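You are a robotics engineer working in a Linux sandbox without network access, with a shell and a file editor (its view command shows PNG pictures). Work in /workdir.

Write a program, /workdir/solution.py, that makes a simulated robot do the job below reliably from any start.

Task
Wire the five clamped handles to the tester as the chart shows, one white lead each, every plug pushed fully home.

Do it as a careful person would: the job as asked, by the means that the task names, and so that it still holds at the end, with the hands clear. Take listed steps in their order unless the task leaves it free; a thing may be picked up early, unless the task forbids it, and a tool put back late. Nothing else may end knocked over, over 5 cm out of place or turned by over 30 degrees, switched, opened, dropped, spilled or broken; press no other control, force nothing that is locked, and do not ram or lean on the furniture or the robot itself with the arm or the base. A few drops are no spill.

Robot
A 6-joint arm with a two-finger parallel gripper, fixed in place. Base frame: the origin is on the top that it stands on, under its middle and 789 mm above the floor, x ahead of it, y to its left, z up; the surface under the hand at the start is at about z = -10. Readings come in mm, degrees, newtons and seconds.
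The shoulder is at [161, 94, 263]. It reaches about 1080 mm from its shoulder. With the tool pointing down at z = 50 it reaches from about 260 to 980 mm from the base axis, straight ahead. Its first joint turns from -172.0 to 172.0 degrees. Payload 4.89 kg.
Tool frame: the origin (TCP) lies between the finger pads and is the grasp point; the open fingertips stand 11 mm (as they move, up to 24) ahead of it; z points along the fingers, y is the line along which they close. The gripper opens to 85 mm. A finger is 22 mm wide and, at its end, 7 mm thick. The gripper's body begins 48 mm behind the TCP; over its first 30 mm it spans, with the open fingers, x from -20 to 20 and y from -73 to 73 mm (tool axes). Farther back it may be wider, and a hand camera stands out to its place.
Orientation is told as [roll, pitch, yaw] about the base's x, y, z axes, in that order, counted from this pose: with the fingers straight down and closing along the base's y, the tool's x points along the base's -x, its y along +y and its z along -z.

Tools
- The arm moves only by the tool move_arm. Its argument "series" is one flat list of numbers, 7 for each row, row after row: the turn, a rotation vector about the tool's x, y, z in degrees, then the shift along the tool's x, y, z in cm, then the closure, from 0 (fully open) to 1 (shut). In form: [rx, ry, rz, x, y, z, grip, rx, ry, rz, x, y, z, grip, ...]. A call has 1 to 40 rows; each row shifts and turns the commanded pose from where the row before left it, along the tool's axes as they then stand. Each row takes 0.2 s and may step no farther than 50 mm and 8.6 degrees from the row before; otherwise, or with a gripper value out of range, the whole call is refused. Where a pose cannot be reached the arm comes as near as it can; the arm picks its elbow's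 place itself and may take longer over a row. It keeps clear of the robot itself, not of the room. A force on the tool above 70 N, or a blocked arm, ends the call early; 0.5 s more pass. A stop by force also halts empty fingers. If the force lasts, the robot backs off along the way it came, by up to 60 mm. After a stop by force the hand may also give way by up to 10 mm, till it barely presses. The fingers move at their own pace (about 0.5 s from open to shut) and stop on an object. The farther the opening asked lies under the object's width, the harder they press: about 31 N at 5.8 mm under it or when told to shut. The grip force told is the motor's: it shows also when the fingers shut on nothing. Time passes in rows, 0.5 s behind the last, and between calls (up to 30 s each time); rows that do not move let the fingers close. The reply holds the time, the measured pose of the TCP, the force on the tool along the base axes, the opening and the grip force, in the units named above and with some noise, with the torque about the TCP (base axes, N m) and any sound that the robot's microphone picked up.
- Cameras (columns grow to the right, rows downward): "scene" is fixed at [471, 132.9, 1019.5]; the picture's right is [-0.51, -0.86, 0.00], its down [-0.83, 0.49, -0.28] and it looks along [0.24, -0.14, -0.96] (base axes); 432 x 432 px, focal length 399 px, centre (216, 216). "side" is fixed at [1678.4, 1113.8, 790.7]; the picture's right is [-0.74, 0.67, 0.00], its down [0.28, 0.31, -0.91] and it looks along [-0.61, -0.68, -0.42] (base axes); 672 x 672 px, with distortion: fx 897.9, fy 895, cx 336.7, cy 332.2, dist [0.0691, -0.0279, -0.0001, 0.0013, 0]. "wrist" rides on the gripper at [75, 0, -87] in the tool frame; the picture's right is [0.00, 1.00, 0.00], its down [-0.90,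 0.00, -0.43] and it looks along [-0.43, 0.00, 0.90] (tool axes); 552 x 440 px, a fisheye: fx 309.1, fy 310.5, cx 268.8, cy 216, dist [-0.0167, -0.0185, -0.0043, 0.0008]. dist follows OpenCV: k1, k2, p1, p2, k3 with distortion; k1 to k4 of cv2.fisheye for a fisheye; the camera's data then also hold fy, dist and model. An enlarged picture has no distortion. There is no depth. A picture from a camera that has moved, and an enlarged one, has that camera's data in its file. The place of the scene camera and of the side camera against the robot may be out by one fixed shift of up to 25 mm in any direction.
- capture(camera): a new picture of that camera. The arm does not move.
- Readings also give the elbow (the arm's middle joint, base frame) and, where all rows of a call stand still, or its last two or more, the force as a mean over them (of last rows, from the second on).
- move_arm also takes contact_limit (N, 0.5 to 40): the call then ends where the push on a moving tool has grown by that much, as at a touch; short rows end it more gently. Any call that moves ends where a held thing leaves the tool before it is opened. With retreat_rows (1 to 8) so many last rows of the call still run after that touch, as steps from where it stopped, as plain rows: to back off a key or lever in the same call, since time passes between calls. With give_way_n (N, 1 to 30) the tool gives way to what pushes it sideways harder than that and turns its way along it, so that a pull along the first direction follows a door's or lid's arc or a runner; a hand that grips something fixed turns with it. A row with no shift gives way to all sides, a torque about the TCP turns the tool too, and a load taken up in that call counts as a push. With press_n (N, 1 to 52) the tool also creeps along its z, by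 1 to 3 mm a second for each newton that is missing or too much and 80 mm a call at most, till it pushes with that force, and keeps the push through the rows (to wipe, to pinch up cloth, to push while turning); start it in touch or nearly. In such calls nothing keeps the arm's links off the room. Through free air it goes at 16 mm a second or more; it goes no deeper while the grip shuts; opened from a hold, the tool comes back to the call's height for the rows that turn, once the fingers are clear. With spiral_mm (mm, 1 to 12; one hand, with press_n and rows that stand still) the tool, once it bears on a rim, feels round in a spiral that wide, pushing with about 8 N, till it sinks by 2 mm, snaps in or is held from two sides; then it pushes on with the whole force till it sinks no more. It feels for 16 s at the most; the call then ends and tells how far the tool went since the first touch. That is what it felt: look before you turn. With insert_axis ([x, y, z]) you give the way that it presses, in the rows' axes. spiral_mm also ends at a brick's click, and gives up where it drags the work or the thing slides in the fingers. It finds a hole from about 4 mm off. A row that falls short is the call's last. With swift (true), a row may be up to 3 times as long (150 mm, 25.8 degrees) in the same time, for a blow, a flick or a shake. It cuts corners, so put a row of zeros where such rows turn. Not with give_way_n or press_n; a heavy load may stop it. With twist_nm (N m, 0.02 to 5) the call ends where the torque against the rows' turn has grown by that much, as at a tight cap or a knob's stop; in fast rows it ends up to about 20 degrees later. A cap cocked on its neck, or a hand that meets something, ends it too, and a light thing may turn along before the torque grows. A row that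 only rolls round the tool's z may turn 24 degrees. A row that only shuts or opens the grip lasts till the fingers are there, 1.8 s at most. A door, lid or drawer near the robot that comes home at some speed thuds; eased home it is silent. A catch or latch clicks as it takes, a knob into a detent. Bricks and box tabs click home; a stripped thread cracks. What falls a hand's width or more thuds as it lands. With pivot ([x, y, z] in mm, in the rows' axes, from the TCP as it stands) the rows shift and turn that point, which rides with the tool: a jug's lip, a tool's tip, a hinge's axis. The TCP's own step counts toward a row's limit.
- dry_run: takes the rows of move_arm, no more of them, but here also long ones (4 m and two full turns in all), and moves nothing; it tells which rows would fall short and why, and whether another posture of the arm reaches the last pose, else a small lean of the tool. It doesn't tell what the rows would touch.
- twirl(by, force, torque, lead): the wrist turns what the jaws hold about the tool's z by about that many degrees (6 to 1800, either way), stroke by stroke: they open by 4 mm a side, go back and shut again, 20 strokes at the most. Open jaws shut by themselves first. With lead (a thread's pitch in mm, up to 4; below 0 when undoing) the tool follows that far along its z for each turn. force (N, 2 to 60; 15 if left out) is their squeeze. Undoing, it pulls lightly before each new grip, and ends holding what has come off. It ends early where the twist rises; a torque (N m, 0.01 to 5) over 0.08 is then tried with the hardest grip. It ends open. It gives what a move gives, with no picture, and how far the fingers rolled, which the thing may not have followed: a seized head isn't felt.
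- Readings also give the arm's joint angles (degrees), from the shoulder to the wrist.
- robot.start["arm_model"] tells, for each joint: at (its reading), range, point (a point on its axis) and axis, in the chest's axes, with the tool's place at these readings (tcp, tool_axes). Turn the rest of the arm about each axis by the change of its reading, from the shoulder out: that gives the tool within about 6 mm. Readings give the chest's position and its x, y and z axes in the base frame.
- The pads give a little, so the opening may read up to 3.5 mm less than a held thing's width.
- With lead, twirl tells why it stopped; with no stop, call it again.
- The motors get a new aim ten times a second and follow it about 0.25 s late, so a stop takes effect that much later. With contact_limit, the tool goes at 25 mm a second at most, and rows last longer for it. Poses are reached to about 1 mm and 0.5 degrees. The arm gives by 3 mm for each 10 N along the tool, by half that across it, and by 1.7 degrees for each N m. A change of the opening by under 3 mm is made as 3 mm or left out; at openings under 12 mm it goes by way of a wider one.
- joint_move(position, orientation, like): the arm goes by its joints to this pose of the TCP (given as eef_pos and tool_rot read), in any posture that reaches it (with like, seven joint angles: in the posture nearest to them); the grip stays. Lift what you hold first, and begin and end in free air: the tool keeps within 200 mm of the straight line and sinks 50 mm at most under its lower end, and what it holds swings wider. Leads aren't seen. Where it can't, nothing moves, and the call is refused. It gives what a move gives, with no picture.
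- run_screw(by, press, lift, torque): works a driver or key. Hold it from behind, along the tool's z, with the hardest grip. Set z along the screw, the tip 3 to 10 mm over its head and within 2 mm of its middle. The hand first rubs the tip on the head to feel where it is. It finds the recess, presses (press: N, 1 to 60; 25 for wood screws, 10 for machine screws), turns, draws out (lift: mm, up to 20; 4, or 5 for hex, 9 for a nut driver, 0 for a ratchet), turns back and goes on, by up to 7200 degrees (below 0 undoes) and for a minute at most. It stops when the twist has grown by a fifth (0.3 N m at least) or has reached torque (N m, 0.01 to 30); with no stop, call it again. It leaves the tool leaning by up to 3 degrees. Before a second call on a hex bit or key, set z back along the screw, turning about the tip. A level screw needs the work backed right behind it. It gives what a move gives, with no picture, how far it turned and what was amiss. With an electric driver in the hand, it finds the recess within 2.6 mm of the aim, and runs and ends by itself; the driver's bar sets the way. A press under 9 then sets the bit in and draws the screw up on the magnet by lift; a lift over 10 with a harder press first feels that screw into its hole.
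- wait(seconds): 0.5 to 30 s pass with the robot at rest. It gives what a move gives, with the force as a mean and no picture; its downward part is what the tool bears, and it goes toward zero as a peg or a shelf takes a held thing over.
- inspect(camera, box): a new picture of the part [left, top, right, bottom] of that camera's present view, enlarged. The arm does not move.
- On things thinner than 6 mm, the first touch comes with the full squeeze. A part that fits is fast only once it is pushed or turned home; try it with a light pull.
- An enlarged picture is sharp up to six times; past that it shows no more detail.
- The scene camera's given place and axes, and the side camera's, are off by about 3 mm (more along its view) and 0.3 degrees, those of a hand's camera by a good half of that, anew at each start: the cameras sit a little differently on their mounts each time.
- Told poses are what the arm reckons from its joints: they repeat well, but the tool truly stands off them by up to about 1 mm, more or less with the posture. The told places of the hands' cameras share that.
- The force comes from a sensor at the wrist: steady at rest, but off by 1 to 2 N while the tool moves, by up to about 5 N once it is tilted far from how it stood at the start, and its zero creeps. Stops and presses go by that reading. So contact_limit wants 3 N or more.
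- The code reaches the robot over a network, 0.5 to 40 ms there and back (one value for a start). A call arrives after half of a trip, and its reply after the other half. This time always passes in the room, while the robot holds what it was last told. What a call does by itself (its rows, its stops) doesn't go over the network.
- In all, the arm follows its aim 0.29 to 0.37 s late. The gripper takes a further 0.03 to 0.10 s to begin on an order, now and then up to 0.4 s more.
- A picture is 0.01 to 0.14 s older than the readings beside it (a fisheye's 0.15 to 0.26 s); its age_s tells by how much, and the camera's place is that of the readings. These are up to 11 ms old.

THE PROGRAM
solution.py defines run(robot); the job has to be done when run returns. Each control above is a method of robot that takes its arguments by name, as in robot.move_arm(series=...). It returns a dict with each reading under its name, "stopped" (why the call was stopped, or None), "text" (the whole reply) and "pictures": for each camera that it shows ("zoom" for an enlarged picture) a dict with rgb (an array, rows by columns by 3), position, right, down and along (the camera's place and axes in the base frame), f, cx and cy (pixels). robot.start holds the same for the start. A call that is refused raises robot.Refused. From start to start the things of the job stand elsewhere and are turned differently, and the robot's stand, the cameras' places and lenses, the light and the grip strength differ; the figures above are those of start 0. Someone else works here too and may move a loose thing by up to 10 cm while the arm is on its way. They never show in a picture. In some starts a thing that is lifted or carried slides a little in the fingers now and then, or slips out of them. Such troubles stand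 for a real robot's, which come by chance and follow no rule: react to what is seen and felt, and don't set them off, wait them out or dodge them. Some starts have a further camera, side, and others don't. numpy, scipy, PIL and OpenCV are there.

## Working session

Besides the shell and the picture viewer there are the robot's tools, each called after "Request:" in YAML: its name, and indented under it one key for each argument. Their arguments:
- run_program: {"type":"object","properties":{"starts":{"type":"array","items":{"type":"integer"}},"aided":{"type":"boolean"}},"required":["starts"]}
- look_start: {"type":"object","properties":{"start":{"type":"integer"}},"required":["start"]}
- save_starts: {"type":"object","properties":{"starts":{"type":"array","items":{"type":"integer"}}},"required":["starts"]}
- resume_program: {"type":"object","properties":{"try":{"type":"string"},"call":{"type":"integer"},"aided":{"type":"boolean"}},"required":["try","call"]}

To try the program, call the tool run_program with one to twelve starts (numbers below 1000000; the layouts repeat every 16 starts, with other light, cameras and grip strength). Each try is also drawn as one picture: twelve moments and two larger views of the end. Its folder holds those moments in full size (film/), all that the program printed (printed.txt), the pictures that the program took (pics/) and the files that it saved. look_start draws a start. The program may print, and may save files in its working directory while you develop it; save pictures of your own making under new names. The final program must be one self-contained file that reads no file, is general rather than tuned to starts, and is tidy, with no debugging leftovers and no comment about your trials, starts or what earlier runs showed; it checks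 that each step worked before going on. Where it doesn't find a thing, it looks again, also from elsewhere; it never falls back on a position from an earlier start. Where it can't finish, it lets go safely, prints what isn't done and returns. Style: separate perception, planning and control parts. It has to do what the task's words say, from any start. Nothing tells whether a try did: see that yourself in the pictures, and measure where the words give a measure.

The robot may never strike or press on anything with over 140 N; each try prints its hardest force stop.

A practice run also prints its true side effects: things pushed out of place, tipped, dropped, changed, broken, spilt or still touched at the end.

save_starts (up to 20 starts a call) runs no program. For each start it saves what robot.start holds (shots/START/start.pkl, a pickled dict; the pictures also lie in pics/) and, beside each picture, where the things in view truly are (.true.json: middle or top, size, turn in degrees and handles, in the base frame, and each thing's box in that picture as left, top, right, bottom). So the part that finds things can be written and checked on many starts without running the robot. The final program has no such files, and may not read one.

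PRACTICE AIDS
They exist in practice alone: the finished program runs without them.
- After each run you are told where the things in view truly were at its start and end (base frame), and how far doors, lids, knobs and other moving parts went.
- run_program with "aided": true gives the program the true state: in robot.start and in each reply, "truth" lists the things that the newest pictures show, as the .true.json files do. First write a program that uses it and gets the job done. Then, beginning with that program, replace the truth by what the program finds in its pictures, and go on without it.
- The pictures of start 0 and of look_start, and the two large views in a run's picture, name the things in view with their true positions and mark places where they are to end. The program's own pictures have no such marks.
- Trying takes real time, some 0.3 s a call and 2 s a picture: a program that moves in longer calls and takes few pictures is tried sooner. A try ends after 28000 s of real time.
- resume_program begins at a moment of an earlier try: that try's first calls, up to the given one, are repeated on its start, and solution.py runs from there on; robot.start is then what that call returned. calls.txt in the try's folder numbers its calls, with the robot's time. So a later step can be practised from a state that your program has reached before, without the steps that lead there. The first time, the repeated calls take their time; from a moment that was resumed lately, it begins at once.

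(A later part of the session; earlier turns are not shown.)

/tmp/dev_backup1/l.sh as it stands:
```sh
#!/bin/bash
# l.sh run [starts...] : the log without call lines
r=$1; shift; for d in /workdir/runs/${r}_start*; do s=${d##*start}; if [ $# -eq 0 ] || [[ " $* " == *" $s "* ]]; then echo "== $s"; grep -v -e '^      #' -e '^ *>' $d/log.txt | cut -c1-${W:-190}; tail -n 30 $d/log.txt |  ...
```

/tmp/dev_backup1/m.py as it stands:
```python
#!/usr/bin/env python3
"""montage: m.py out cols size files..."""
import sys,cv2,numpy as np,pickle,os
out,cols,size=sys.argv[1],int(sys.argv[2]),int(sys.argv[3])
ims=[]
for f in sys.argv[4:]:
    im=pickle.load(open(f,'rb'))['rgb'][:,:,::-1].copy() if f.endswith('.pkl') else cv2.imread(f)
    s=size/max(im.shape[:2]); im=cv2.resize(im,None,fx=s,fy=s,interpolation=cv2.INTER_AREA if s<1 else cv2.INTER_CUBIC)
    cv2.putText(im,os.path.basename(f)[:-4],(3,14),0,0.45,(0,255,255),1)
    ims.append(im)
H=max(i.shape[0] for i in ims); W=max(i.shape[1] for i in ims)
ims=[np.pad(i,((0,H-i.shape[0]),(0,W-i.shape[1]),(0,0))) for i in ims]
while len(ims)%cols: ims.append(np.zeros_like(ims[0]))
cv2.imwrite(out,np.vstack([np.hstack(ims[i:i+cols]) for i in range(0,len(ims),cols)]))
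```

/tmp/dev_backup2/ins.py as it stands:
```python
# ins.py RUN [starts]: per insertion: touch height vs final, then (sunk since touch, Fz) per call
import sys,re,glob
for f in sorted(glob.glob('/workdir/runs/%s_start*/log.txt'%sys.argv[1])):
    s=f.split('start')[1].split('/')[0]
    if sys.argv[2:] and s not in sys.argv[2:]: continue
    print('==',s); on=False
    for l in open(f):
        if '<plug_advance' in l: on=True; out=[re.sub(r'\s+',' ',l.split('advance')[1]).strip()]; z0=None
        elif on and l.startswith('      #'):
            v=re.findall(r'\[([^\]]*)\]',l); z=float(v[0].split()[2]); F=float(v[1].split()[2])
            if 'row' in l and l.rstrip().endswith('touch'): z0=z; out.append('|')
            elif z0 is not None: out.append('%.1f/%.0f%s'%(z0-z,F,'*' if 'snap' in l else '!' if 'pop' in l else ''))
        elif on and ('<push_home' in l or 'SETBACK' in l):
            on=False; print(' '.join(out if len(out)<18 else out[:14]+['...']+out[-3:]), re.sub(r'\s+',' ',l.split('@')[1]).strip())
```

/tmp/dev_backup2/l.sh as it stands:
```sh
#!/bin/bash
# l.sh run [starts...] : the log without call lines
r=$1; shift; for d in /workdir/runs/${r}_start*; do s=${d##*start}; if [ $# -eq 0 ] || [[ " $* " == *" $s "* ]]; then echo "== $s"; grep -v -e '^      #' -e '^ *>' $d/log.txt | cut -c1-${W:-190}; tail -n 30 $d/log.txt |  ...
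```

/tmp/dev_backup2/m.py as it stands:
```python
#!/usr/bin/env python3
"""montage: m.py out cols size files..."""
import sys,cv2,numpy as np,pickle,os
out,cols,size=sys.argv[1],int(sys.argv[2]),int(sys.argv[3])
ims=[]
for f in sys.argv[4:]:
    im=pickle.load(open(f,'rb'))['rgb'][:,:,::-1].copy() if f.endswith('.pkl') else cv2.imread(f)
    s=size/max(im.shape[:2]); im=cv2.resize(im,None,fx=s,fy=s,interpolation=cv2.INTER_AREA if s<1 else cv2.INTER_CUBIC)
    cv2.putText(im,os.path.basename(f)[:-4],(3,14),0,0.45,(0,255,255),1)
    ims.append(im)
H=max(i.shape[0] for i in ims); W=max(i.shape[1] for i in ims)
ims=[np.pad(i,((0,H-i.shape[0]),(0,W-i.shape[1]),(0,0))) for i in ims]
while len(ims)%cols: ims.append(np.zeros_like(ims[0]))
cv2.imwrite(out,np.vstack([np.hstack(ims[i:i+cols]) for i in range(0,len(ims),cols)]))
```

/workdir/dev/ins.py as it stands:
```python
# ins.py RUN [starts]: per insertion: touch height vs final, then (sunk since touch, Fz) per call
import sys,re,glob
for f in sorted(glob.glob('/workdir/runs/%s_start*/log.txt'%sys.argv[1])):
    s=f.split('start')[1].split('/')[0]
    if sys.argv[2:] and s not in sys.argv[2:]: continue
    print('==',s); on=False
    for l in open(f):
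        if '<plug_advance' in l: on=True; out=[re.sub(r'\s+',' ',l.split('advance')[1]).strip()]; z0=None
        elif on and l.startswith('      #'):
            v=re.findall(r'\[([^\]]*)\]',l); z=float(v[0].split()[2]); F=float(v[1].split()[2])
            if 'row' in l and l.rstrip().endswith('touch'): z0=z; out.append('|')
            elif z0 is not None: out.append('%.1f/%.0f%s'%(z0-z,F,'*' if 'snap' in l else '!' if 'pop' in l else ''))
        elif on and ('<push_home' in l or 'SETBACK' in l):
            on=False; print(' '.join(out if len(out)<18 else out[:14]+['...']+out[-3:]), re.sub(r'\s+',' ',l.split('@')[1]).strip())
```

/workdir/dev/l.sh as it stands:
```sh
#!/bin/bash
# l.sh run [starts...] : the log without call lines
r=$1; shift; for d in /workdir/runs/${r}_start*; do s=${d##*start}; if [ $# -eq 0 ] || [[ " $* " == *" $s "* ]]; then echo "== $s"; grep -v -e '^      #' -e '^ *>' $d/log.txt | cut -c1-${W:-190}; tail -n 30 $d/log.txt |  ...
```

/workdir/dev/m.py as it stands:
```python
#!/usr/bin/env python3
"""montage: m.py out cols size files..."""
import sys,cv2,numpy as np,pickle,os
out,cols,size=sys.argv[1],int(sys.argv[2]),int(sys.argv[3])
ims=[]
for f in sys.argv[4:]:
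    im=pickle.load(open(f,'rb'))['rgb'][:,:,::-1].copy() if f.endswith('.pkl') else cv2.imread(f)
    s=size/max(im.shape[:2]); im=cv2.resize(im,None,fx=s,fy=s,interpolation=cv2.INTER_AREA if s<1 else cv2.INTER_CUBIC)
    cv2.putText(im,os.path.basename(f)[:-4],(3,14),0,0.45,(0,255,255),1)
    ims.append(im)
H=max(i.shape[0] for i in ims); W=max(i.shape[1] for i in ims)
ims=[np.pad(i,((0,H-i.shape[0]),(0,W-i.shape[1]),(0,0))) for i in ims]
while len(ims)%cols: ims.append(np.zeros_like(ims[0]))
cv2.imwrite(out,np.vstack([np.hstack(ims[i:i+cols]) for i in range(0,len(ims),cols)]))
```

Request:
run_program:
  starts: [32,36,34,35]
  aided: true

```text
start 32: the program ran to its end; ended at 829 s after 437 calls; force stops 0; side effects: none; picture: runs/022_start32/film.png
truly, at the start (base frame, mm): white lead middle [1053.0, 20.0, -7.0]; white plug middle [1012.0, 134.0, -3.0], turned -154.0 degrees; white plug middle [1017.0, 99.0, -3.0], turned -172.0 degrees; white lead middle [1014.0, -43.0, -7.0]; white plug middle [1001.0, 72.0, -3.0], turned -172.0 degrees; white plug middle [922.0, 7.0, -3.0], turned -109.0 degrees; white lead middle [919.0, 2.0, -5.0]; white plug middle [908.0, 120.0, -3.0], turned -149.0 degrees; white plug middle [836.0, 71.0, -3.0], turned -169.0 degrees; white lead middle [442.0, -88.0, -7.0]; white plug middle [467.0, 3.0, -3.0], turned -145.0 degrees; white plug middle [409.0, 10.0, -3.0], turned -174.0 degrees; white lead middle [338.0, 11.0, -6.0]; white plug middle [452.0, 50.0, -3.0], turned 119.0 degrees; white plug middle [392.0, 81.0, -3.0], turned 133.0 degrees
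truly, at the end (base frame, mm): white lead middle [584.0, -68.0, 165.0]; white plug middle [546.0, -26.0, 53.0], turned -97.0 degrees; white plug middle [672.0, -120.0, 184.0], turned 4.0 degrees; white lead middle [576.0, -38.0, 143.0]; white plug middle [552.0, -128.0, 184.0], turned 23.0 degrees; white plug middle [606.0, -22.0, 53.0], turned -96.0 degrees; white lead middle [694.0, -56.0, 167.0]; white plug middle [791.0, -113.0, 184.0], turned -174.0 degrees; white plug middle [666.0, -19.0, 53.0], turned 174.0 degrees; white lead middle [658.0, -56.0, 144.0]; white plug middle [612.0, -124.0, 184.0], turned 4.0 degrees; white plug middle [725.0, -15.0, 53.0], turned 173.0 degrees; white lead middle [772.0, -31.0, 145.0]; white plug middle [732.0, -116.0, 184.0], turned -86.0 degrees; white plug middle [785.0, -11.0, 53.0], turned -96.0 degrees

start 36: the program ran to its end; ended at 988 s after 508 calls; force stops 0; side effects: none; picture: runs/022_start36/film.png
truly, at the start (base frame, mm): white lead middle [1044.0, -83.0, 3.0]; white plug middle [1075.0, 22.0, 6.0], turned 172.0 degrees; white plug middle [1036.0, 23.0, 6.0], turned 174.0 degrees; white lead middle [1002.0, -68.0, 3.0]; white plug middle [994.0, 40.0, 6.0], turned -170.0 degrees; white plug middle [956.0, 30.0, 6.0], turned -164.0 degrees; white lead middle [853.0, -45.0, 2.0]; white plug middle [868.0, 43.0, 6.0], turned 153.0 degrees; white plug middle [868.0, 64.0, 6.0], turned 136.0 degrees; white lead middle [416.0, -65.0, 2.0]; white plug middle [458.0, -3.0, 6.0], turned -137.0 degrees; white plug middle [407.0, 59.0, 6.0], turned -174.0 degrees; white lead middle [351.0, -206.0, 2.0]; white plug middle [431.0, -144.0, 6.0], turned 107.0 degrees; white plug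 middle [331.0, -85.0, 6.0], turned -180.0 degrees
truly, at the end (base frame, mm): white lead middle [581.0, -114.0, 182.0]; white plug middle [671.0, -149.0, 193.0], turned -88.0 degrees; white plug middle [548.0, -52.0, 62.0], turned 172.0 degrees; white lead middle [534.0, -94.0, 143.0]; white plug middle [608.0, -50.0, 62.0], turned -8.0 degrees; white plug middle [551.0, -153.0, 193.0], turned 112.0 degrees; white lead middle [759.0, -124.0, 138.0]; white plug middle [668.0, -48.0, 62.0], turned -99.0 degrees; white plug middle [791.0, -147.0, 193.0], turned -88.0 degrees; white lead middle [660.0, -79.0, 142.0]; white plug middle [611.0, -152.0, 193.0], turned -87.0 degrees; white plug middle [728.0, -47.0, 62.0], turned 172.0 degrees; white lead middle [739.0, -101.0, 131.0]; white plug middle [731.0, -148.0, 193.0], turned -178.0 degrees; white plug middle [788.0, -45.0, 62.0], turned 172.0 degrees

start 34: the program ran to its end; ended at 1407 s after 717 calls; force stops 0; side effects: none; picture: runs/022_start34/film.png
truly, at the start (base frame, mm): white lead middle [1008.0, -97.0, 4.0]; white plug middle [1024.0, -13.0, 9.0], turned -149.0 degrees; white plug middle [1040.0, 10.0, 3.0], turned 156.0 degrees; white lead middle [978.0, -71.0, -1.0]; white plug middle [970.0, 56.0, 3.0], turned 155.0 degrees; white plug middle [979.0, -16.0, 3.0], turned 136.0 degrees; white lead middle [890.0, -40.0, 0.0]; white plug middle [892.0, 71.0, 3.0], turned -178.0 degrees; white plug middle [859.0, 43.0, 3.0], turned 145.0 degrees; white lead middle [446.0, -66.0, 16.0]; white plug middle [487.0, 18.0, 3.0], turned -170.0 degrees; white plug middle [371.0, -18.0, 4.0], turned -154.0 degrees; white lead middle [410.0, 43.0, -1.0]; white plug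 middle [408.0, 131.0, 3.0], turned -165.0 degrees; white plug middle [348.0, 151.0, 3.0], turned -143.0 degrees; finished handle number eleven power button middle [185.0, -269.0, 32.0], slid to -0.0 (shut 0.0, open 1.0)
truly, at the end (base frame, mm): white lead middle [586.0, -40.0, 188.0]; white plug middle [668.0, -99.0, 189.0], turned -93.0 degrees; white plug middle [554.0, 10.0, 58.0], turned 130.0 degrees; white lead middle [574.0, -12.0, 157.0]; white plug middle [614.0, 6.0, 58.0], turned 168.0 degrees; white plug middle [549.0, -93.0, 190.0], turned -164.0 degrees; white lead middle [704.0, -40.0, 167.0]; white plug middle [788.0, -105.0, 192.0], turned 0.0 degrees; white plug middle [674.0, 3.0, 59.0], turned 77.0 degrees; white lead middle [699.0, -25.0, 168.0]; white plug middle [609.0, -96.0, 189.0], turned 46.0 degrees; white plug middle [734.0, -1.0, 59.0], turned 168.0 degrees; white lead middle [744.0, -52.0, 128.0]; white plug middle [794.0, -4.0, 58.0], turned -13.0 degrees; white plug middle [728.0, -102.0, 189.0], turned -32.0 degrees
truly, parts that move: finished handle number eleven power button slides from 0 (shut) to 1 (open) mm: -0 at the start, -0 to -0 on the way, -0 at the end; finished handle number eleven mode button slides from 0 (shut) to 1 (open) mm: -0 at the start, -0 to -0 on the way, -0 at the end; finished handle number eleven minus button slides from 0 (shut) to 1 (open) mm: -0 at the start, -0 to -0 on the way, -0 at the end

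start 35: the program ran to its end; ended at 1151 s after 618 calls; force stops 0; side effects: none; picture: runs/022_start35/film.png
truly, at the start (base frame, mm): white lead middle [695.0, -779.0, -1.0]; white plug middle [783.0, -724.0, 2.0], turned 107.0 degrees; white plug middle [759.0, -697.0, 2.0], turned 145.0 degrees; white lead middle [647.0, -723.0, -1.0]; white plug middle [698.0, -638.0, 2.0], turned 157.0 degrees; white plug middle [692.0, -620.0, 2.0], turned 148.0 degrees; white lead middle [650.0, -567.0, 2.0]; white plug middle [740.0, -513.0, 5.0], turned 82.0 degrees; white plug middle [691.0, -513.0, 2.0], turned 66.0 degrees; white lead middle [265.0, -415.0, 2.0]; white plug middle [337.0, -323.0, 2.0], turned 177.0 degrees; white plug middle [268.0, -315.0, 2.0], turned 171.0 degrees; white lead middle [270.0, -274.0, -1.0]; white plug middle [308.0, -185.0, 2.0], turned 179.0 degrees; white plug middle [298.0, -163.0, 2.0], turned 164.0 degrees
truly, at the end (base frame, mm): white lead middle [386.0, -439.0, 171.0]; white plug middle [400.0, -548.0, 190.0], turned -132.0 degrees; white plug middle [378.0, -392.0, 58.0], turned 129.0 degrees; white lead middle [399.0, -421.0, 164.0]; white plug middle [423.0, -433.0, 59.0], turned 130.0 degrees; white plug middle [310.0, -469.0, 190.0], turned 159.0 degrees; white lead middle [513.0, -544.0, 141.0]; white plug middle [468.0, -473.0, 58.0], turned 129.0 degrees; white plug middle [489.0, -628.0, 190.0], turned 139.0 degrees; white lead middle [418.0, -487.0, 127.0]; white plug middle [355.0, -508.0, 189.0], turned -132.0 degrees; white plug middle [512.0, -513.0, 58.0], turned 129.0 degrees; white lead middle [515.0, -612.0, 138.0]; white plug middle [557.0, -553.0, 58.0], turned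 -51.0 degrees; white plug middle [444.0, -589.0, 190.0], turned -130.0 degrees
```

```bash
cd /workdir; W=150 dev/l.sh 022 34 | grep -v -e nose_up -e look_over | sed -n '11,$p' | cut -c1-130; for s in 32 35 36; do W=150 dev/l.sh 022 $s | grep -e == -e SETB; done
```

```text
  <next_lead @17 P(-273,112 h109 c351+)  cpu1.1
   <close_on @25  move(-272,111 h109 z[ 0.  0. -1.] w12 o26 c0 cost0.0) Pose([ 0.6  0.  17.6] 91.6) 
  <lay_out @30  x-140 side -1 tail [-127.9  138.4] 
    <close_on @45  SLANT(156,123 h-50 z[ 0.5 -0.6 -0.6] w12 o26 c0 cost0.1) Pose([-1.4 -0.  24.1] 46.1) 
  <lay_out @50  x-90 side 1 tail [-70.  93.] 
   <plug_advance @52 (0.60 0.65) TRUE [ 0.7 -0.2 -0.7] tilt 0 
 [ 0.7 -0.2 -0.7]
 [-0.7 -0.  -0.7]])  
   <push_home @66  seated 1 tip [10.6 -0.9 -0.8] 
 <find_free_end @73 P(-73,88 h177 c60)  
   <close_on @81  move(-68,86 h174 z[-0.  -0.2 -1. ] w12 o20 c0 cost2.9) Pose([-0.2 -0.  18.2] 66.3) 
    <close_on @97  SLANT(-54,120 h-162 z[-0.7 -0.2 -0.7] w12 o26 c0 cost0.0) Pose([-2.   0.  24.9] 45.6) 
   <plug_advance @100 (-1.20 0.42) TRUE [ 1.3 -0.3  2.1] tilt 0 
 [-0.7  0.1  0.7]
 [-0.7 -0.  -0.7]])  
   <push_home @113  seated 2 tip [ 9.6  0.6 -1.1] 
Port 1 is wired.
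  <next_lead @123 P(-302,-40 h120 c99)  cpu1.1
   <close_on @131  move(-301,-40 h119 z[-0.1 -0.3 -0.9] w12 o20 c0 cost3.3) Pose([ 1.8 -0.  23.4] 103.3) 
  <lay_out @135  x-160 side -1 tail [-156.3  115.2] 
    <close_on @150  SLANT(128,114 h-40 z[ 0.3 -0.2 -0.9] w12 o26 c0 cost0.1) Pose([ 4.5 -0.  18.6] 43.9) 
  <lay_out @155  x-150 side 1 tail [-59.8  94.4] 
   <plug_advance @157 (2.50 0.68) TRUE [ 2.  -0.2 -0.1] tilt 1 
 [ 0.7 -0.2 -0.7]
 [-0.7  0.  -0.7]])  
   <push_home @174  seated 3 tip [11.3 -0.5 -1.8] 
 <find_free_end @181 P(-52,76 h165 c153)  
   <close_on @189  move(-46,72 h159 z[ 0.4 -0.4 -0.8] w12 o20 c0 cost7.2) Pose([-5.4 -0.  26.8] 95.6) 
    <close_on @205  SLANT(-110,121 h179 z[-0.7  0.  -0.7] w12 o26 c0 cost0.1) Pose([-1.8 -0.  24.9] 45.4) 
   <plug_advance @208 (-1.20 0.39) TRUE [1.1 0.  2. ] tilt 1 
 [-0.7  0.1  0.7]
 [-0.7  0.  -0.7]])  
   <push_home @221  seated 4 tip [ 9.9  1.  -0.4] 
Port 2 is wired.
  <next_lead @228 P(182,50 h58 c3)  
   <close_on @245  SLANT(181,46 h-122 z[-0.3 -0.5 -0.8] w12 o26 c0 cost1.1) Pose([ 0.7 -0.  25.3] 56.3) 
  <lay_out @251  x-210 side 1 tail [-151.7  140.7] 
   <plug_advance @253 (-3.00 0.40) TRUE [-3.6 -0.1 -0.5] tilt 180 
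 [ 0.5 -0.2 -0.8]
 [-0.8 -0.  -0.6]])  
   <push_home @310  seated 4 tip [ 4.2 -1.3  1.3] 
  !!SETBACK plug_in @317 the plug did not snap home
Trying again: the plug did not snap home.
  <next_lead @331 P(42,111 h-77 c6)  
   <close_on @342  move(47,110 h-99 z[-0.  -0.3 -1. ] w12 o26 c0 cost0.4) Pose([ 1.4  0.  15.5] 41.5) 
  <lay_out @346  x-220 side -1 tail [-140.9  119.3] 
    <close_on @361  move(73,105 h-71 z[ 0.1 -0.2 -1. ] w12 o26 c0 cost0.4) Pose([ 1.  -0.  15.7] 46.0) 
    <close_on @377  move(57,108 h-83 z[ 0.  -0.3 -1. ] w12 o26 c0 cost0.4) Pose([ 0.4 -0.  16.3] 48.7) 
    <close_on @393  move(44,109 h-67 z[ 0.1 -0.2 -1. ] w12 o26 c0 cost1.5) Pose([-8.  -0.  15.7] 58.4) 
    <close_on @409  move(27,114 h-64 z[ 0.1 -0.2 -1. ] w12 o26 c0 cost0.4) Pose([ 0.5 -0.  17.3] 55.3) 
  !!SETBACK regrip @410 the plug does not stay as it is laid
Trying again: the plug does not stay as it is laid.
  <next_lead @418 P(29,114 h-56 c6)  
   <close_on @429  move(32,114 h-64 z[ 0.1 -0.2 -1. ] w12 o26 c0 cost0.4) Pose([ 0.5  0.  17.2] 54.0) 
  <lay_out @433  x-220 side -1 tail [-107.8  125. ] 
    <close_on @448  SLANT(71,107 h-60 z[ 0.1 -0.2 -1. ] w12 o26 c0 cost0.1) Pose([ 5.2  0.  17.1] 45.9) 
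  <lay_out @453  x-210 side 1 tail [-203.4  117.8] 
   <plug_advance @455 (2.60 0.69) TRUE [3.3 0.  1.5] tilt 2 
 [ 0.7 -0.2 -0.7]
 [-0.7  0.  -0.7]])  
   <push_home @467  seated 5 tip [10.4 -0.8 -3.9] 
 <find_free_end @474 P(-208,116 h128 c177)  
   <close_on @485  move(-207,115 h128 z[ 0.  0. -1.] w12 o26 c0 cost0.0) Pose([-0.1  0.  17.4] 88.2) 
    <close_on @501  SLANT(-174,115 h-170 z[-0.7 -0.1 -0.7] w12 o26 c0 cost0.3) Pose([-1.4 -0.  25.4] 43.9) 
   <plug_advance @504 (-0.90 0.52) TRUE [ 1.4 -0.1 -1.1] tilt 2 
 [-0.7  0.1  0.7]
 [-0.7 -0.  -0.7]])  
   <push_home @530  seated 6 tip [8.8 0.6 0.6] 
Port 3 is wired.
  <next_lead @537 P(293,70 h69 c423)  
   <close_on @545  SLANT(293,69 h68 z[ 0.1  0.5 -0.9] w12 o26 c0 cost5.2) Pose([-0.  -0.  26.8] 60.5) 
  <lay_out @549  x-270 side 1 tail [-181.1   87.3] 
   <plug_advance @551 (0.30 0.56) TRUE [ 0.8 -0.   0.2] tilt 1 
 [ 0.5 -0.2 -0.8]
 [-0.9 -0.  -0.5]])  
   <push_home @564  seated 7 tip [10.6 -0.7 -1.5] 
 <find_free_end @571 P(-184,86 h-173 c78)  
   <close_on @579  SLANT(-182,83 h-179 z[-0.2 -0.1 -1. ] w12 o26 c0 cost4.2) Pose([ 3.9 -0.  19.3] 61.4) 
   <plug_advance @582 (3.70 0.64) TRUE [4.4 0.  1.4] tilt 3 
 [-0.5 -0.3  0.8]
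 [-0.9  0.  -0.5]])  
   <push_home @594  seated 8 tip [9.7 0.5 1. ] 
Port 4 is wired.
  <next_lead @601 P(365,27 h68 c348+)  
   !!SETBACK close_on @608 the fingers came down on something
Trying again: the fingers came down on something.
  <next_lead @615 P(365,28 h68 c177)  
   <close_on @623  move(365,27 h69 z[ 0.3  0.4 -0.9] w12 o26 c0 cost6.2) Pose([-10.3   0.   20.6] 60.1) 
  <lay_out @628  x-330 side -1 tail [-216.3  132.7] 
    <close_on @643  SLANT(-54,116 h-54 z[ 0.4 -0.5 -0.8] w12 o26 c0 cost0.1) Pose([-0.3  0.  23.6] 43.3) 
  <lay_out @648  x-330 side 1 tail [-323.8  129.5] 
   <plug_advance @650 (0.40 0.44) TRUE [ 1.8 -0.1  1.3] tilt 2 
 [ 0.7 -0.2 -0.7]
 [-0.7 -0.  -0.7]])  
   <push_home @679  seated 9 tip [ 9.8 -0.9 -3.1] 
 <find_free_end @686 P(-317,135 h141 c186)  
   <close_on @694  SLANT(-317,132 h143 z[-0.5  0.3 -0.8] w12 o26 c0 cost1.6) Pose([ 1.4  0.  24.2] 60.7) 
   <plug_advance @697 (0.20 0.65) TRUE [ 2.  -0.  -0.4] tilt 1 
 [-0.5  0.1  0.9]
 [-0.9  0.  -0.5]])  
   <push_home @710  seated 10 tip [9.3 1.  1.5] 
Port 5 is wired.
<withdraw @715   
      #715 t1407.0 r2087 n11  
== 32
== 35
   !!SETBACK close_on @363 the fingers came down on something
   !!SETBACK put_down @516 there is no clear way for the arm
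== 36
  !!SETBACK plug_in @280 the plug did not snap home
   !!SETBACK pick @354 there is no room to grasp the lead
```

```bash
cd /workdir; python3 dev/ins.py 022 | sed -e 's/TRUE//' -e 's/seated//' | cut -c1-200
```

```text
== 32
@52 (-0.60 0.61)  [ 1.2 -0.5 0.6] tilt 2 | 6.2/1 5.8/7 6.9/10* 7.6/13 8.1/17 6.9/19 7.8/19 7.8/-0 64  1 tip [ 7.3 0.1 -0.7]
@82 (-0.20 0.59)  [1.2 1. 0.2] tilt 5 | 5.7/1 5.1/10 5.4/15 7.0/14 8.2/16* 8.6/19 9.6/23 8.7/19 9.5/22 9.5/0 96  2 tip [ 9.5 -0. -2.5]
@120 (0.80 0.58)  [1.8 0.1 1.6] tilt 2 | 5.8/2 4.7/8 4.6/11 4.7/16 6.0/17 7.2/20* 7.4/23 8.5/23 8.1/23 9.1/28 9.0/0 133  3 tip [ 8.5 -0.5 -2. ]
@151 (-0.40 0.56)  [-0. 0.9 2.6] tilt 4 | 5.5/1 5.5/10 5.7/14 5.8/21 7.8/24 7.8/27 7.9/29 8.3/31 8.6/30 8.9/30 9.5/31 9.6/31 ... 13.1/35 13.4/37 13.4/1 175  4 tip [14.3 1.2 -4.2]
@217 (0.30 0.67)  [ 0.8 -0.4 1.2] tilt 2 | 4.7/1 4.3/9 5.5/13 7.8/13* 8.1/16 8.8/19 7.7/21 8.4/20 8.4/3 229  5 tip [ 8.2 -1.2 -0.5]
@247 (0.80 0.56)  [0.2 0.5 1. ] tilt 1 | 5.3/0 5.3/8 7.4/8 9.0/11* 9.0/16 9.3/20 8.6/19 9.1/23 9.1/0 260  6 tip [10.1 -0.4 -2.7]
@302 (-0.50 0.32)  [ 1.3 -0. 3.2] tilt 2 | 6.5/1 6.2/9 7.8/10 9.6/10* 10.4/14 11.1/19 9.9/21 10.3/22 10.3/0 315  7 tip [ 8.6 -1.6 -1.6]
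@333 (-0.10 0.61)  [1.5 0.1 0.6] tilt 1 | 5.8/1 5.6/7 6.9/8* 8.5/11 9.2/19 8.0/19 8.8/21 8.8/-0 344  8 tip [ 9.9 2.1 -1. ]
@386 (0.10 0.64)  [ 1.5 -0.4 0.8] tilt 9 | 5.2/0 4.9/9 5.5/13 7.9/12 9.5/15* 9.8/19 9.3/22 11.0/22 10.8/22 10.8/-1 400  9 tip [ 8.7 -1.8 0.9]
@418 (0.10 0.62)  [0.9 0.2 0.4] tilt 3 | 7.0/0 7.0/6 8.4/8* 9.2/13 9.9/18 8.5/19 9.2/22 9.1/-1 430  10 tip [ 9.6 0.6 -1.8]
== 34
@52 (0.60 0.65)  [ 0.7 -0.2 -0.7] tilt 0 | 4.2/3 3.0/10 2.9/15 3.4/17 8.0/13* 7.8/19 8.5/21 7.6/21 7.9/22 7.8/2 66  1 tip [10.6 -0.9 -0.8]
@100 (-1.20 0.42)  [ 1.3 -0.3 2.1] tilt 0 | 3.5/1 3.5/8 3.6/15 4.2/18 8.3/13* 8.5/17 8.9/23 8.2/19 8.4/22 8.4/0 113  2 tip [ 9.6 0.6 -1.1]
@157 (2.50 0.68)  [ 2. -0.2 -0.1] tilt 1 | 0.7/3 1.0/12 1.2/16 1.3/20 3.9/20 4.4/25 4.9/28 5.2/30 5.3/32 9.3/22* 9.3/26 9.6/30 8.8/32 9.3/31 9.4/4 174  3 tip [11.3 -0.5 -1.8]
@208 (-1.20 0.39)  [1.1 0. 2. ] tilt 1 | 1.9/1 1.8/10 2.3/15 3.1/20 7.3/15* 7.4/20 8.0/24 7.1/23 7.2/24 7.2/1 221  4 tip [ 9.9 1. -0.4]
@253 (-3.00 0.40)  [-3.6 -0.1 -0.5] tilt 180 | 4.7/11 5.2/14 5.3/19 5.4/24 5.4/30 5.4/34 5.5/35 5.3/34 5.3/36 5.3/36 5.4/36 5.4/39 ... 6.1/58 5.5/54 4.7/11 310  4 tip [ 4.2 -1.3 1.3]
@455 (2.60 0.69)  [3.3 0. 1.5] tilt 2 | 4.3/2 4.2/10 4.6/17 5.1/19 8.8/14* 9.2/18 9.4/24 8.8/24 9.2/23 9.2/2 467  5 tip [10.4 -0.8 -3.9]
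@504 (-0.90 0.52)  [ 1.4 -0.1 -1.1] tilt 2 | 1.1/9 -4.4/0 -4.5/-0 -4.3/0 -5.8/0 | 3.6/2 2.9/10 3.8/12 4.0/16 4.8/21 5.3/25 ... 10.3/31 9.9/32 9.9/0 530  6 tip [8.8 0.6 0.6]
@551 (0.30 0.56)  [ 0.8 -0. 0.2] tilt 1 | 4.7/2 4.4/11 6.5/11 7.5/11* 8.0/17 8.6/20 7.6/19 7.9/24 7.8/2 564  7 tip [10.6 -0.7 -1.5]
@582 (3.70 0.64)  [4.4 0. 1.4] tilt 3 | 3.3/0 3.0/10 3.3/16 6.1/15 7.6/16* 7.7/21 7.4/24 7.8/25 7.6/28 7.7/0 594  8 tip [9.7 0.5 1. ]
@650 (0.40 0.44)  [ 1.8 -0.1 1.3] tilt 2 | 1.8/2 -5.0/0 -5.4/1 -5.1/1 | 3.6/10 3.2/17 3.2/22 4.3/26 4.3/31 4.4/31 4.4/30 ... 8.5/31 8.8/34 8.8/3 679  9 tip [ 9.8 -0.9 -3.1]
@697 (0.20 0.65)  [ 2. -0. -0.4] tilt 1 | 4.3/14 3.7/18 4.2/22 7.2/17* 8.5/20 8.1/25 8.9/25 8.6/24 8.5/6 710  10 tip [9.3 1. 1.5]
== 35
@51 (-0.60 0.68)  [0.6 0.2 0.9] tilt 1 | 3.0/4 2.8/10 2.8/14 3.0/18 4.8/18 4.8/24 5.0/27 4.9/27 4.8/28 5.0/28 5.1/28 4.9/28 ... 10.0/42 10.2/44 10.1/1 85  1 tip [ 9.1 0.1 -1.4]
@103 (-0.60 0.56)  [ 0.6 -0.2 0.8] tilt 3 | 2.4/11 2.6/15 2.7/21 2.8/27 4.1/25 4.1/29 4.2/35 4.2/35 4.2/34 4.2/35 4.2/34 4.5/35 ... 10.3/32 10.6/33 10.7/7 129  2 tip [ 9.2 -0.1 1.6]
@174 (1.40 0.69)  [1.6 0.3 0.6] tilt 1 | 0.6/-1 -6.0/-3 -5.7/-2 -5.8/-3 | 2.6/-2 2.4/7 2.4/12 3.2/15 3.2/20 3.4/23 4.9/22 ... 8.6/23 8.8/25 8.9/-2 194  3 tip [ 9.5 -0.3 -2.2]
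@212 (0.90 0.59)  [ 1.8 -0.5 0.2] tilt 2 | 2.0/10 1.7/16 1.6/20 2.9/22 2.8/29 4.3/28 4.6/32 4.5/32 4.8/35 4.8/36 4.7/35 4.7/35 ... 8.3/32 8.4/35 8.5/7 240  4 tip [10.4 0.3 -1.4]
@264 (0.50 0.63)  [1.3 0.3 1.7] tilt 3 | 2.7/-2 2.4/6 2.4/11 2.5/15 3.4/17 3.6/22 3.5/25 3.5/25 3.6/27 3.7/29 3.7/29 3.8/29 ... 8.4/33 8.5/36 8.5/-3 298  5 tip [ 9. -0.5 -1.5]
@332 (0.30 0.46)  [ 0.4 0.1 -0.3] tilt 1 | 2.3/12 2.0/14 2.1/19 3.0/22 3.2/28 3.1/30 4.8/28 7.6/24* 8.8/27 8.3/31 9.1/33 8.9/32 8.9/6 349  6 tip [ 9.7 -0.9 0.9]
@405 (1.00 0.69)  [0.8 0.8 0.4] tilt 1 | 3.4/-2 2.4/9 2.5/14 2.6/19 4.4/19 4.5/24 4.5/26 4.5/28 4.4/28 4.7/30 4.6/28 4.7/31 ... 8.1/45 7.8/44 7.8/0 439  7 tip [ 9.4 -1. -2.3]
@473 (-0.20 0.63)  [ 0.5 -0.3 -0.6] tilt 1 | 1.8/10 2.5/15 2.5/19 2.8/23 3.8/28 4.0/32 3.9/34 3.9/34 4.0/36 4.0/36 4.1/36 4.0/34 ... 9.5/34 9.7/38 9.7/5 496  8 tip [9.1 0.6 1. ]
@544 (1.10 0.68)  [ 0.9 0.1 -0.9] tilt 0 | 3.4/4 2.6/15 3.5/19 3.7/25 3.7/27 3.7/29 4.0/29 4.0/29 4.0/29 3.8/29 4.0/31 3.9/29 ... 8.7/39 8.5/42 8.5/7 578  9 tip [ 9.5 -1.2 0.7]
@596 (0.10 0.60)  [ 1.5 0.5 -0.1] tilt 3 | 2.7/13 2.8/19 2.9/24 2.8/27 4.4/27 7.2/25* 8.5/26 9.1/31 7.9/31 8.1/35 8.2/8 611  10 tip [ 8.8 -0. -0.8]
== 36
@52 (1.30 0.70)  [0.6 0.1 1.2] tilt 2 | 5.1/0 4.8/6 6.4/8 8.2/8* 8.3/15 9.3/18 7.6/18 8.3/19 8.3/-0 65  1 tip [ 9.4 0.8 -2. ]
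@83 (0.20 0.50)  [-0.1 0.1 1.1] tilt 0 | 5.0/2 4.5/9 5.4/14 7.4/14* 8.7/16 8.9/21 8.2/21 8.5/24 8.6/2 94  2 tip [ 9.7 -0.4 -1.6]
@118 (-0.40 0.66)  [-0.1 0.3 -0.1] tilt 0 | 6.9/-0* 6.1/7 7.5/9 6.3/15 6.8/18 6.8/-1 127  3 tip [ 8.5 0.3 -0.3]
@145 (0.40 0.63)  [ 0.4 -0.4 0.4] tilt 1 | 6.9/2* 7.4/9 8.3/14 7.0/18 7.5/23 7.6/2 155  4 tip [ 9.9 -0.4 -1.2]
@216 (0.50 0.65)  [ 0.1 0.4 -0.1] tilt 1 | 2.7/0 3.0/7 3.5/11 5.3/13 7.6/13* 8.2/16 8.9/20 7.6/20 8.0/21 8.1/2 230  5 tip [ 9.3 0.4 -0.6]
@249 (6.30 0.59)  [ 4.1 -0. 8.3] tilt 2 | 5.1/2 5.1/10 5.1/15 5.1/21 5.1/26 5.1/29 5.1/31 5.1/31 5.2/33 5.2/33 5.2/33 5.2/33 ... 5.2/36 15.3/13 15.3/2 275  5 tip [16.6 -0.4 9.5]
@316 (1.00 0.50)  [ 1.5 -0.2 -0.7] tilt 2 | 3.8/7 3.8/14 3.8/17 7.0/17* 7.5/21 7.2/24 8.6/26 8.1/26 8.1/7 327  6 tip [10.2 -0.7 1.2]
@379 (-0.70 0.68)  [-0.2 0.2 0.3] tilt 3 | 5.4/0 5.2/7 7.9/8* 8.1/13 8.8/18 7.5/21 7.9/22 7.9/-0 389  7 tip [ 8.1 0.5 -1.3]
@407 (0.70 0.59)  [ 0. -0.1 -0.7] tilt 5 | 4.3/2 4.1/11 4.5/17 6.6/17 7.6/21* 7.7/25 8.7/28 7.6/28 8.0/29 8.0/-2 421  8 tip [10. -0.3 -1. ]
@463 (-0.20 0.63)  [-0.3 -0.1 0.8] tilt 0 | 6.7/-0* 6.7/8 7.2/17 5.9/17 6.4/21 6.4/-0 472  9 tip [9.2 0.6 0. ]
@490 (0.40 0.57)  [0.5 0.4 0.5] tilt 4 | 5.1/2 4.8/10 5.8/12 7.6/12* 8.0/18 8.6/23 7.4/20 7.8/23 7.7/1 501  10 tip [ 9.4 -0.6 -1.6]
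```

```bash
cd /workdir; ls runs/022_start34/*overview* | sed 's/.*\///' | tr '\n' ' '; awk '/#505 /,/#532 /' runs/022_start34/log.txt | sed -e 's/  */ /g' -e 's/ r[0-9]* / /' | cut -c1-120; d=runs/022_start34; python3 dev/m.py v/a.png 3 520 $d/s504_wrist*pkl $d/s53[34]_*overview*.pkl $d/s71[67]*overview*.pkl  $d/s253*.pkl
```

```text
s069_side_overview.pkl s070_scene_overview.pkl s116_side_overview.pkl s117_scene_overview.pkl s177_side_overview.pkl s178_scene_overview.pkl s224_side_overview.pkl s225_scene_overview.pkl s318_side_overview.pkl s319_scene_overview.pkl s411_side_overview.pkl s412_scene_overview.pkl s470_side_overview.pkl s471_scene_overview.pkl s533_side_overview.pkl s534_scene_overview.pkl s567_side_overview.pkl s568_scene_overview.pkl s597_side_overview.pkl s598_scene_overview.pkl s609_side_overview.pkl s610_scene_overview.pkl s682_side_overview.pkl s683_scene_overview.pkl s713_side_overview.pkl s714_scene_overview.pkl s716_side_overview.pkl s717_scene_overview.pkl  #505 t930.7 n3 [ 120. -120.4 222.8] F [ 0.4 -1.6 0.9] g 12.0 J6 -127.2
 #506 t932.0 n3 [ 120.7 -121.7 222.9] F [ 1.3 -1. 0.3] g 12.0 J6 -127.2
 #507 t933.3 n3 [ 119.7 -121.4 223.4] F [ 1.1 -1.5 0.4] g 12.0 J6 -127.3
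 #508 t935.2 n9 4.0 [ 120. -121.3 217.9] F [ 1.1 -1.7 1. ] g 12.0 J6 -127.3 stopped in row 7: touch
 #509 t952.6 n2 [ 120.1 -124. 216.8] F [-0.5 -1.7 9.3] g 12.0 J6 -130.6 the tool went since the first touch: [0.0, -2.5,
 #510 t953.7 n2 [ 120.6 -122.5 222.3] F [ 1. -1.8 0. ] g 12.0 J6 -130.5
 #511 t955.0 n3 [ 120.2 -116.1 222.4] F [ 1. -1.7 -0.4] g 12.0 J6 -126.6
 #512 t956.3 n3 [ 120.1 -116.1 222.2] F [ 1.2 -1.4 0.1] g 12.0 J6 -126.5
 #513 t957.6 n3 [ 120.1 -115.9 223.7] F [ 1. -1.6 0.1] g 12.0 J6 -127.1
 #514 t959.4 n9 4.0 [ 120.2 -116. 219.2] F [ 0.7 -1.5 1.8] g 12.0 J6 -127.1 stopped in row 6: touch
 #515 t975.1 n2 [ 119.5 -122.5 215.6] F [ 1.3 -0.5 1.9] g 12.0 J6 -129.2 the tool went since the first touch: [-1.2, -6.
 ><find_socket @515 ([ 0.9 -1.7 0.1] [[-0. -1. 0. ]
 [-0.7 0.1 0.7]
 [-0.7 -0. -0.7]]) 
 #516 t976.4 n3 [ 120.6 -121.6 216.3] F [-0.6 -4.9 9.6] g 12.0 J6 -127.7
 #517 t977.7 n3 [ 120.7 -121.3 215.4] F [ 1.2 -3. 12.5] g 12.0 J6 -127.7
 #518 t979.1 n3 [ 120.8 -121.3 215.2] F [-0.2 -5.1 16.5] g 12.0 J6 -127.7
 #519 t980.4 n3 [ 120.8 -121.4 214.4] F [-0.9 -4.4 21. ] g 12.0 J6 -127.9
 #520 t981.7 n3 [ 120.6 -121.5 213.9] F [-2.6 -4.2 25.4] g 12.0 J6 -127.5
 #521 t982.8 n2 [ 120.3 -121.3 213.8] F [-0.2 -3.8 27.5] g 12.0 J6 -127.3
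 #522 t983.9 n2 [ 120.5 -121.2 213.7] F [ 0.9 -3.5 28.1] g 12.0 J6 -127.5
 #523 t985.0 n2 [ 120.5 -121.2 213.4] F [-0.1 -3.6 29.2] g 12.0 J6 -127.6
 #524 t986.2 n2 [ 120.6 -121.2 213.4] F [ 0.2 -3.4 30.3] g 12.0 J6 -127.3
 #525 t987.3 n2 [ 120.7 -121.3 209.7] F [ 1.6 -3.2 23.4] g 12.0 J6 -127.3 heard: snap
 #526 t988.8 n3 [ 120.9 -121.6 209.5] F [ 1.2 -5.2 27.5] g 12.0 J6 -127.9
 #527 t990.1 n3 [ 120.8 -120.9 210.3] F [-1.6 -3.4 29.2] g 12.0 J6 -126.4
 #528 t991.4 n3 [ 120.5 -122.5 208.9] F [ 0.9 -3.7 31. ] g 12.0 J6 -128.7
 #529 t992.6 n2 [ 120.8 -121.9 209.3] F [-1.5 -3.6 32.2] g 12.0 J6 -127.9
 #530 t994.1 n4 [ 120.7 -121.9 209.3] F [ 0.7 -1.5 0.5] g 12.0 J6 -127.8
 <push_home @530 seated 6 tip [8.8 0.6 0.6] 
 #531 t995.2 n1 [ 120.8 -121.8 209.3] F [ 0.6 -1.8 0.5] g 25.6 J6 -127.8
 #532 t996.7 n4 [ 120.5 -187.2 241.6] F [ 0.9 -0.9 0.5] g 25.6 J6 -132.4
```

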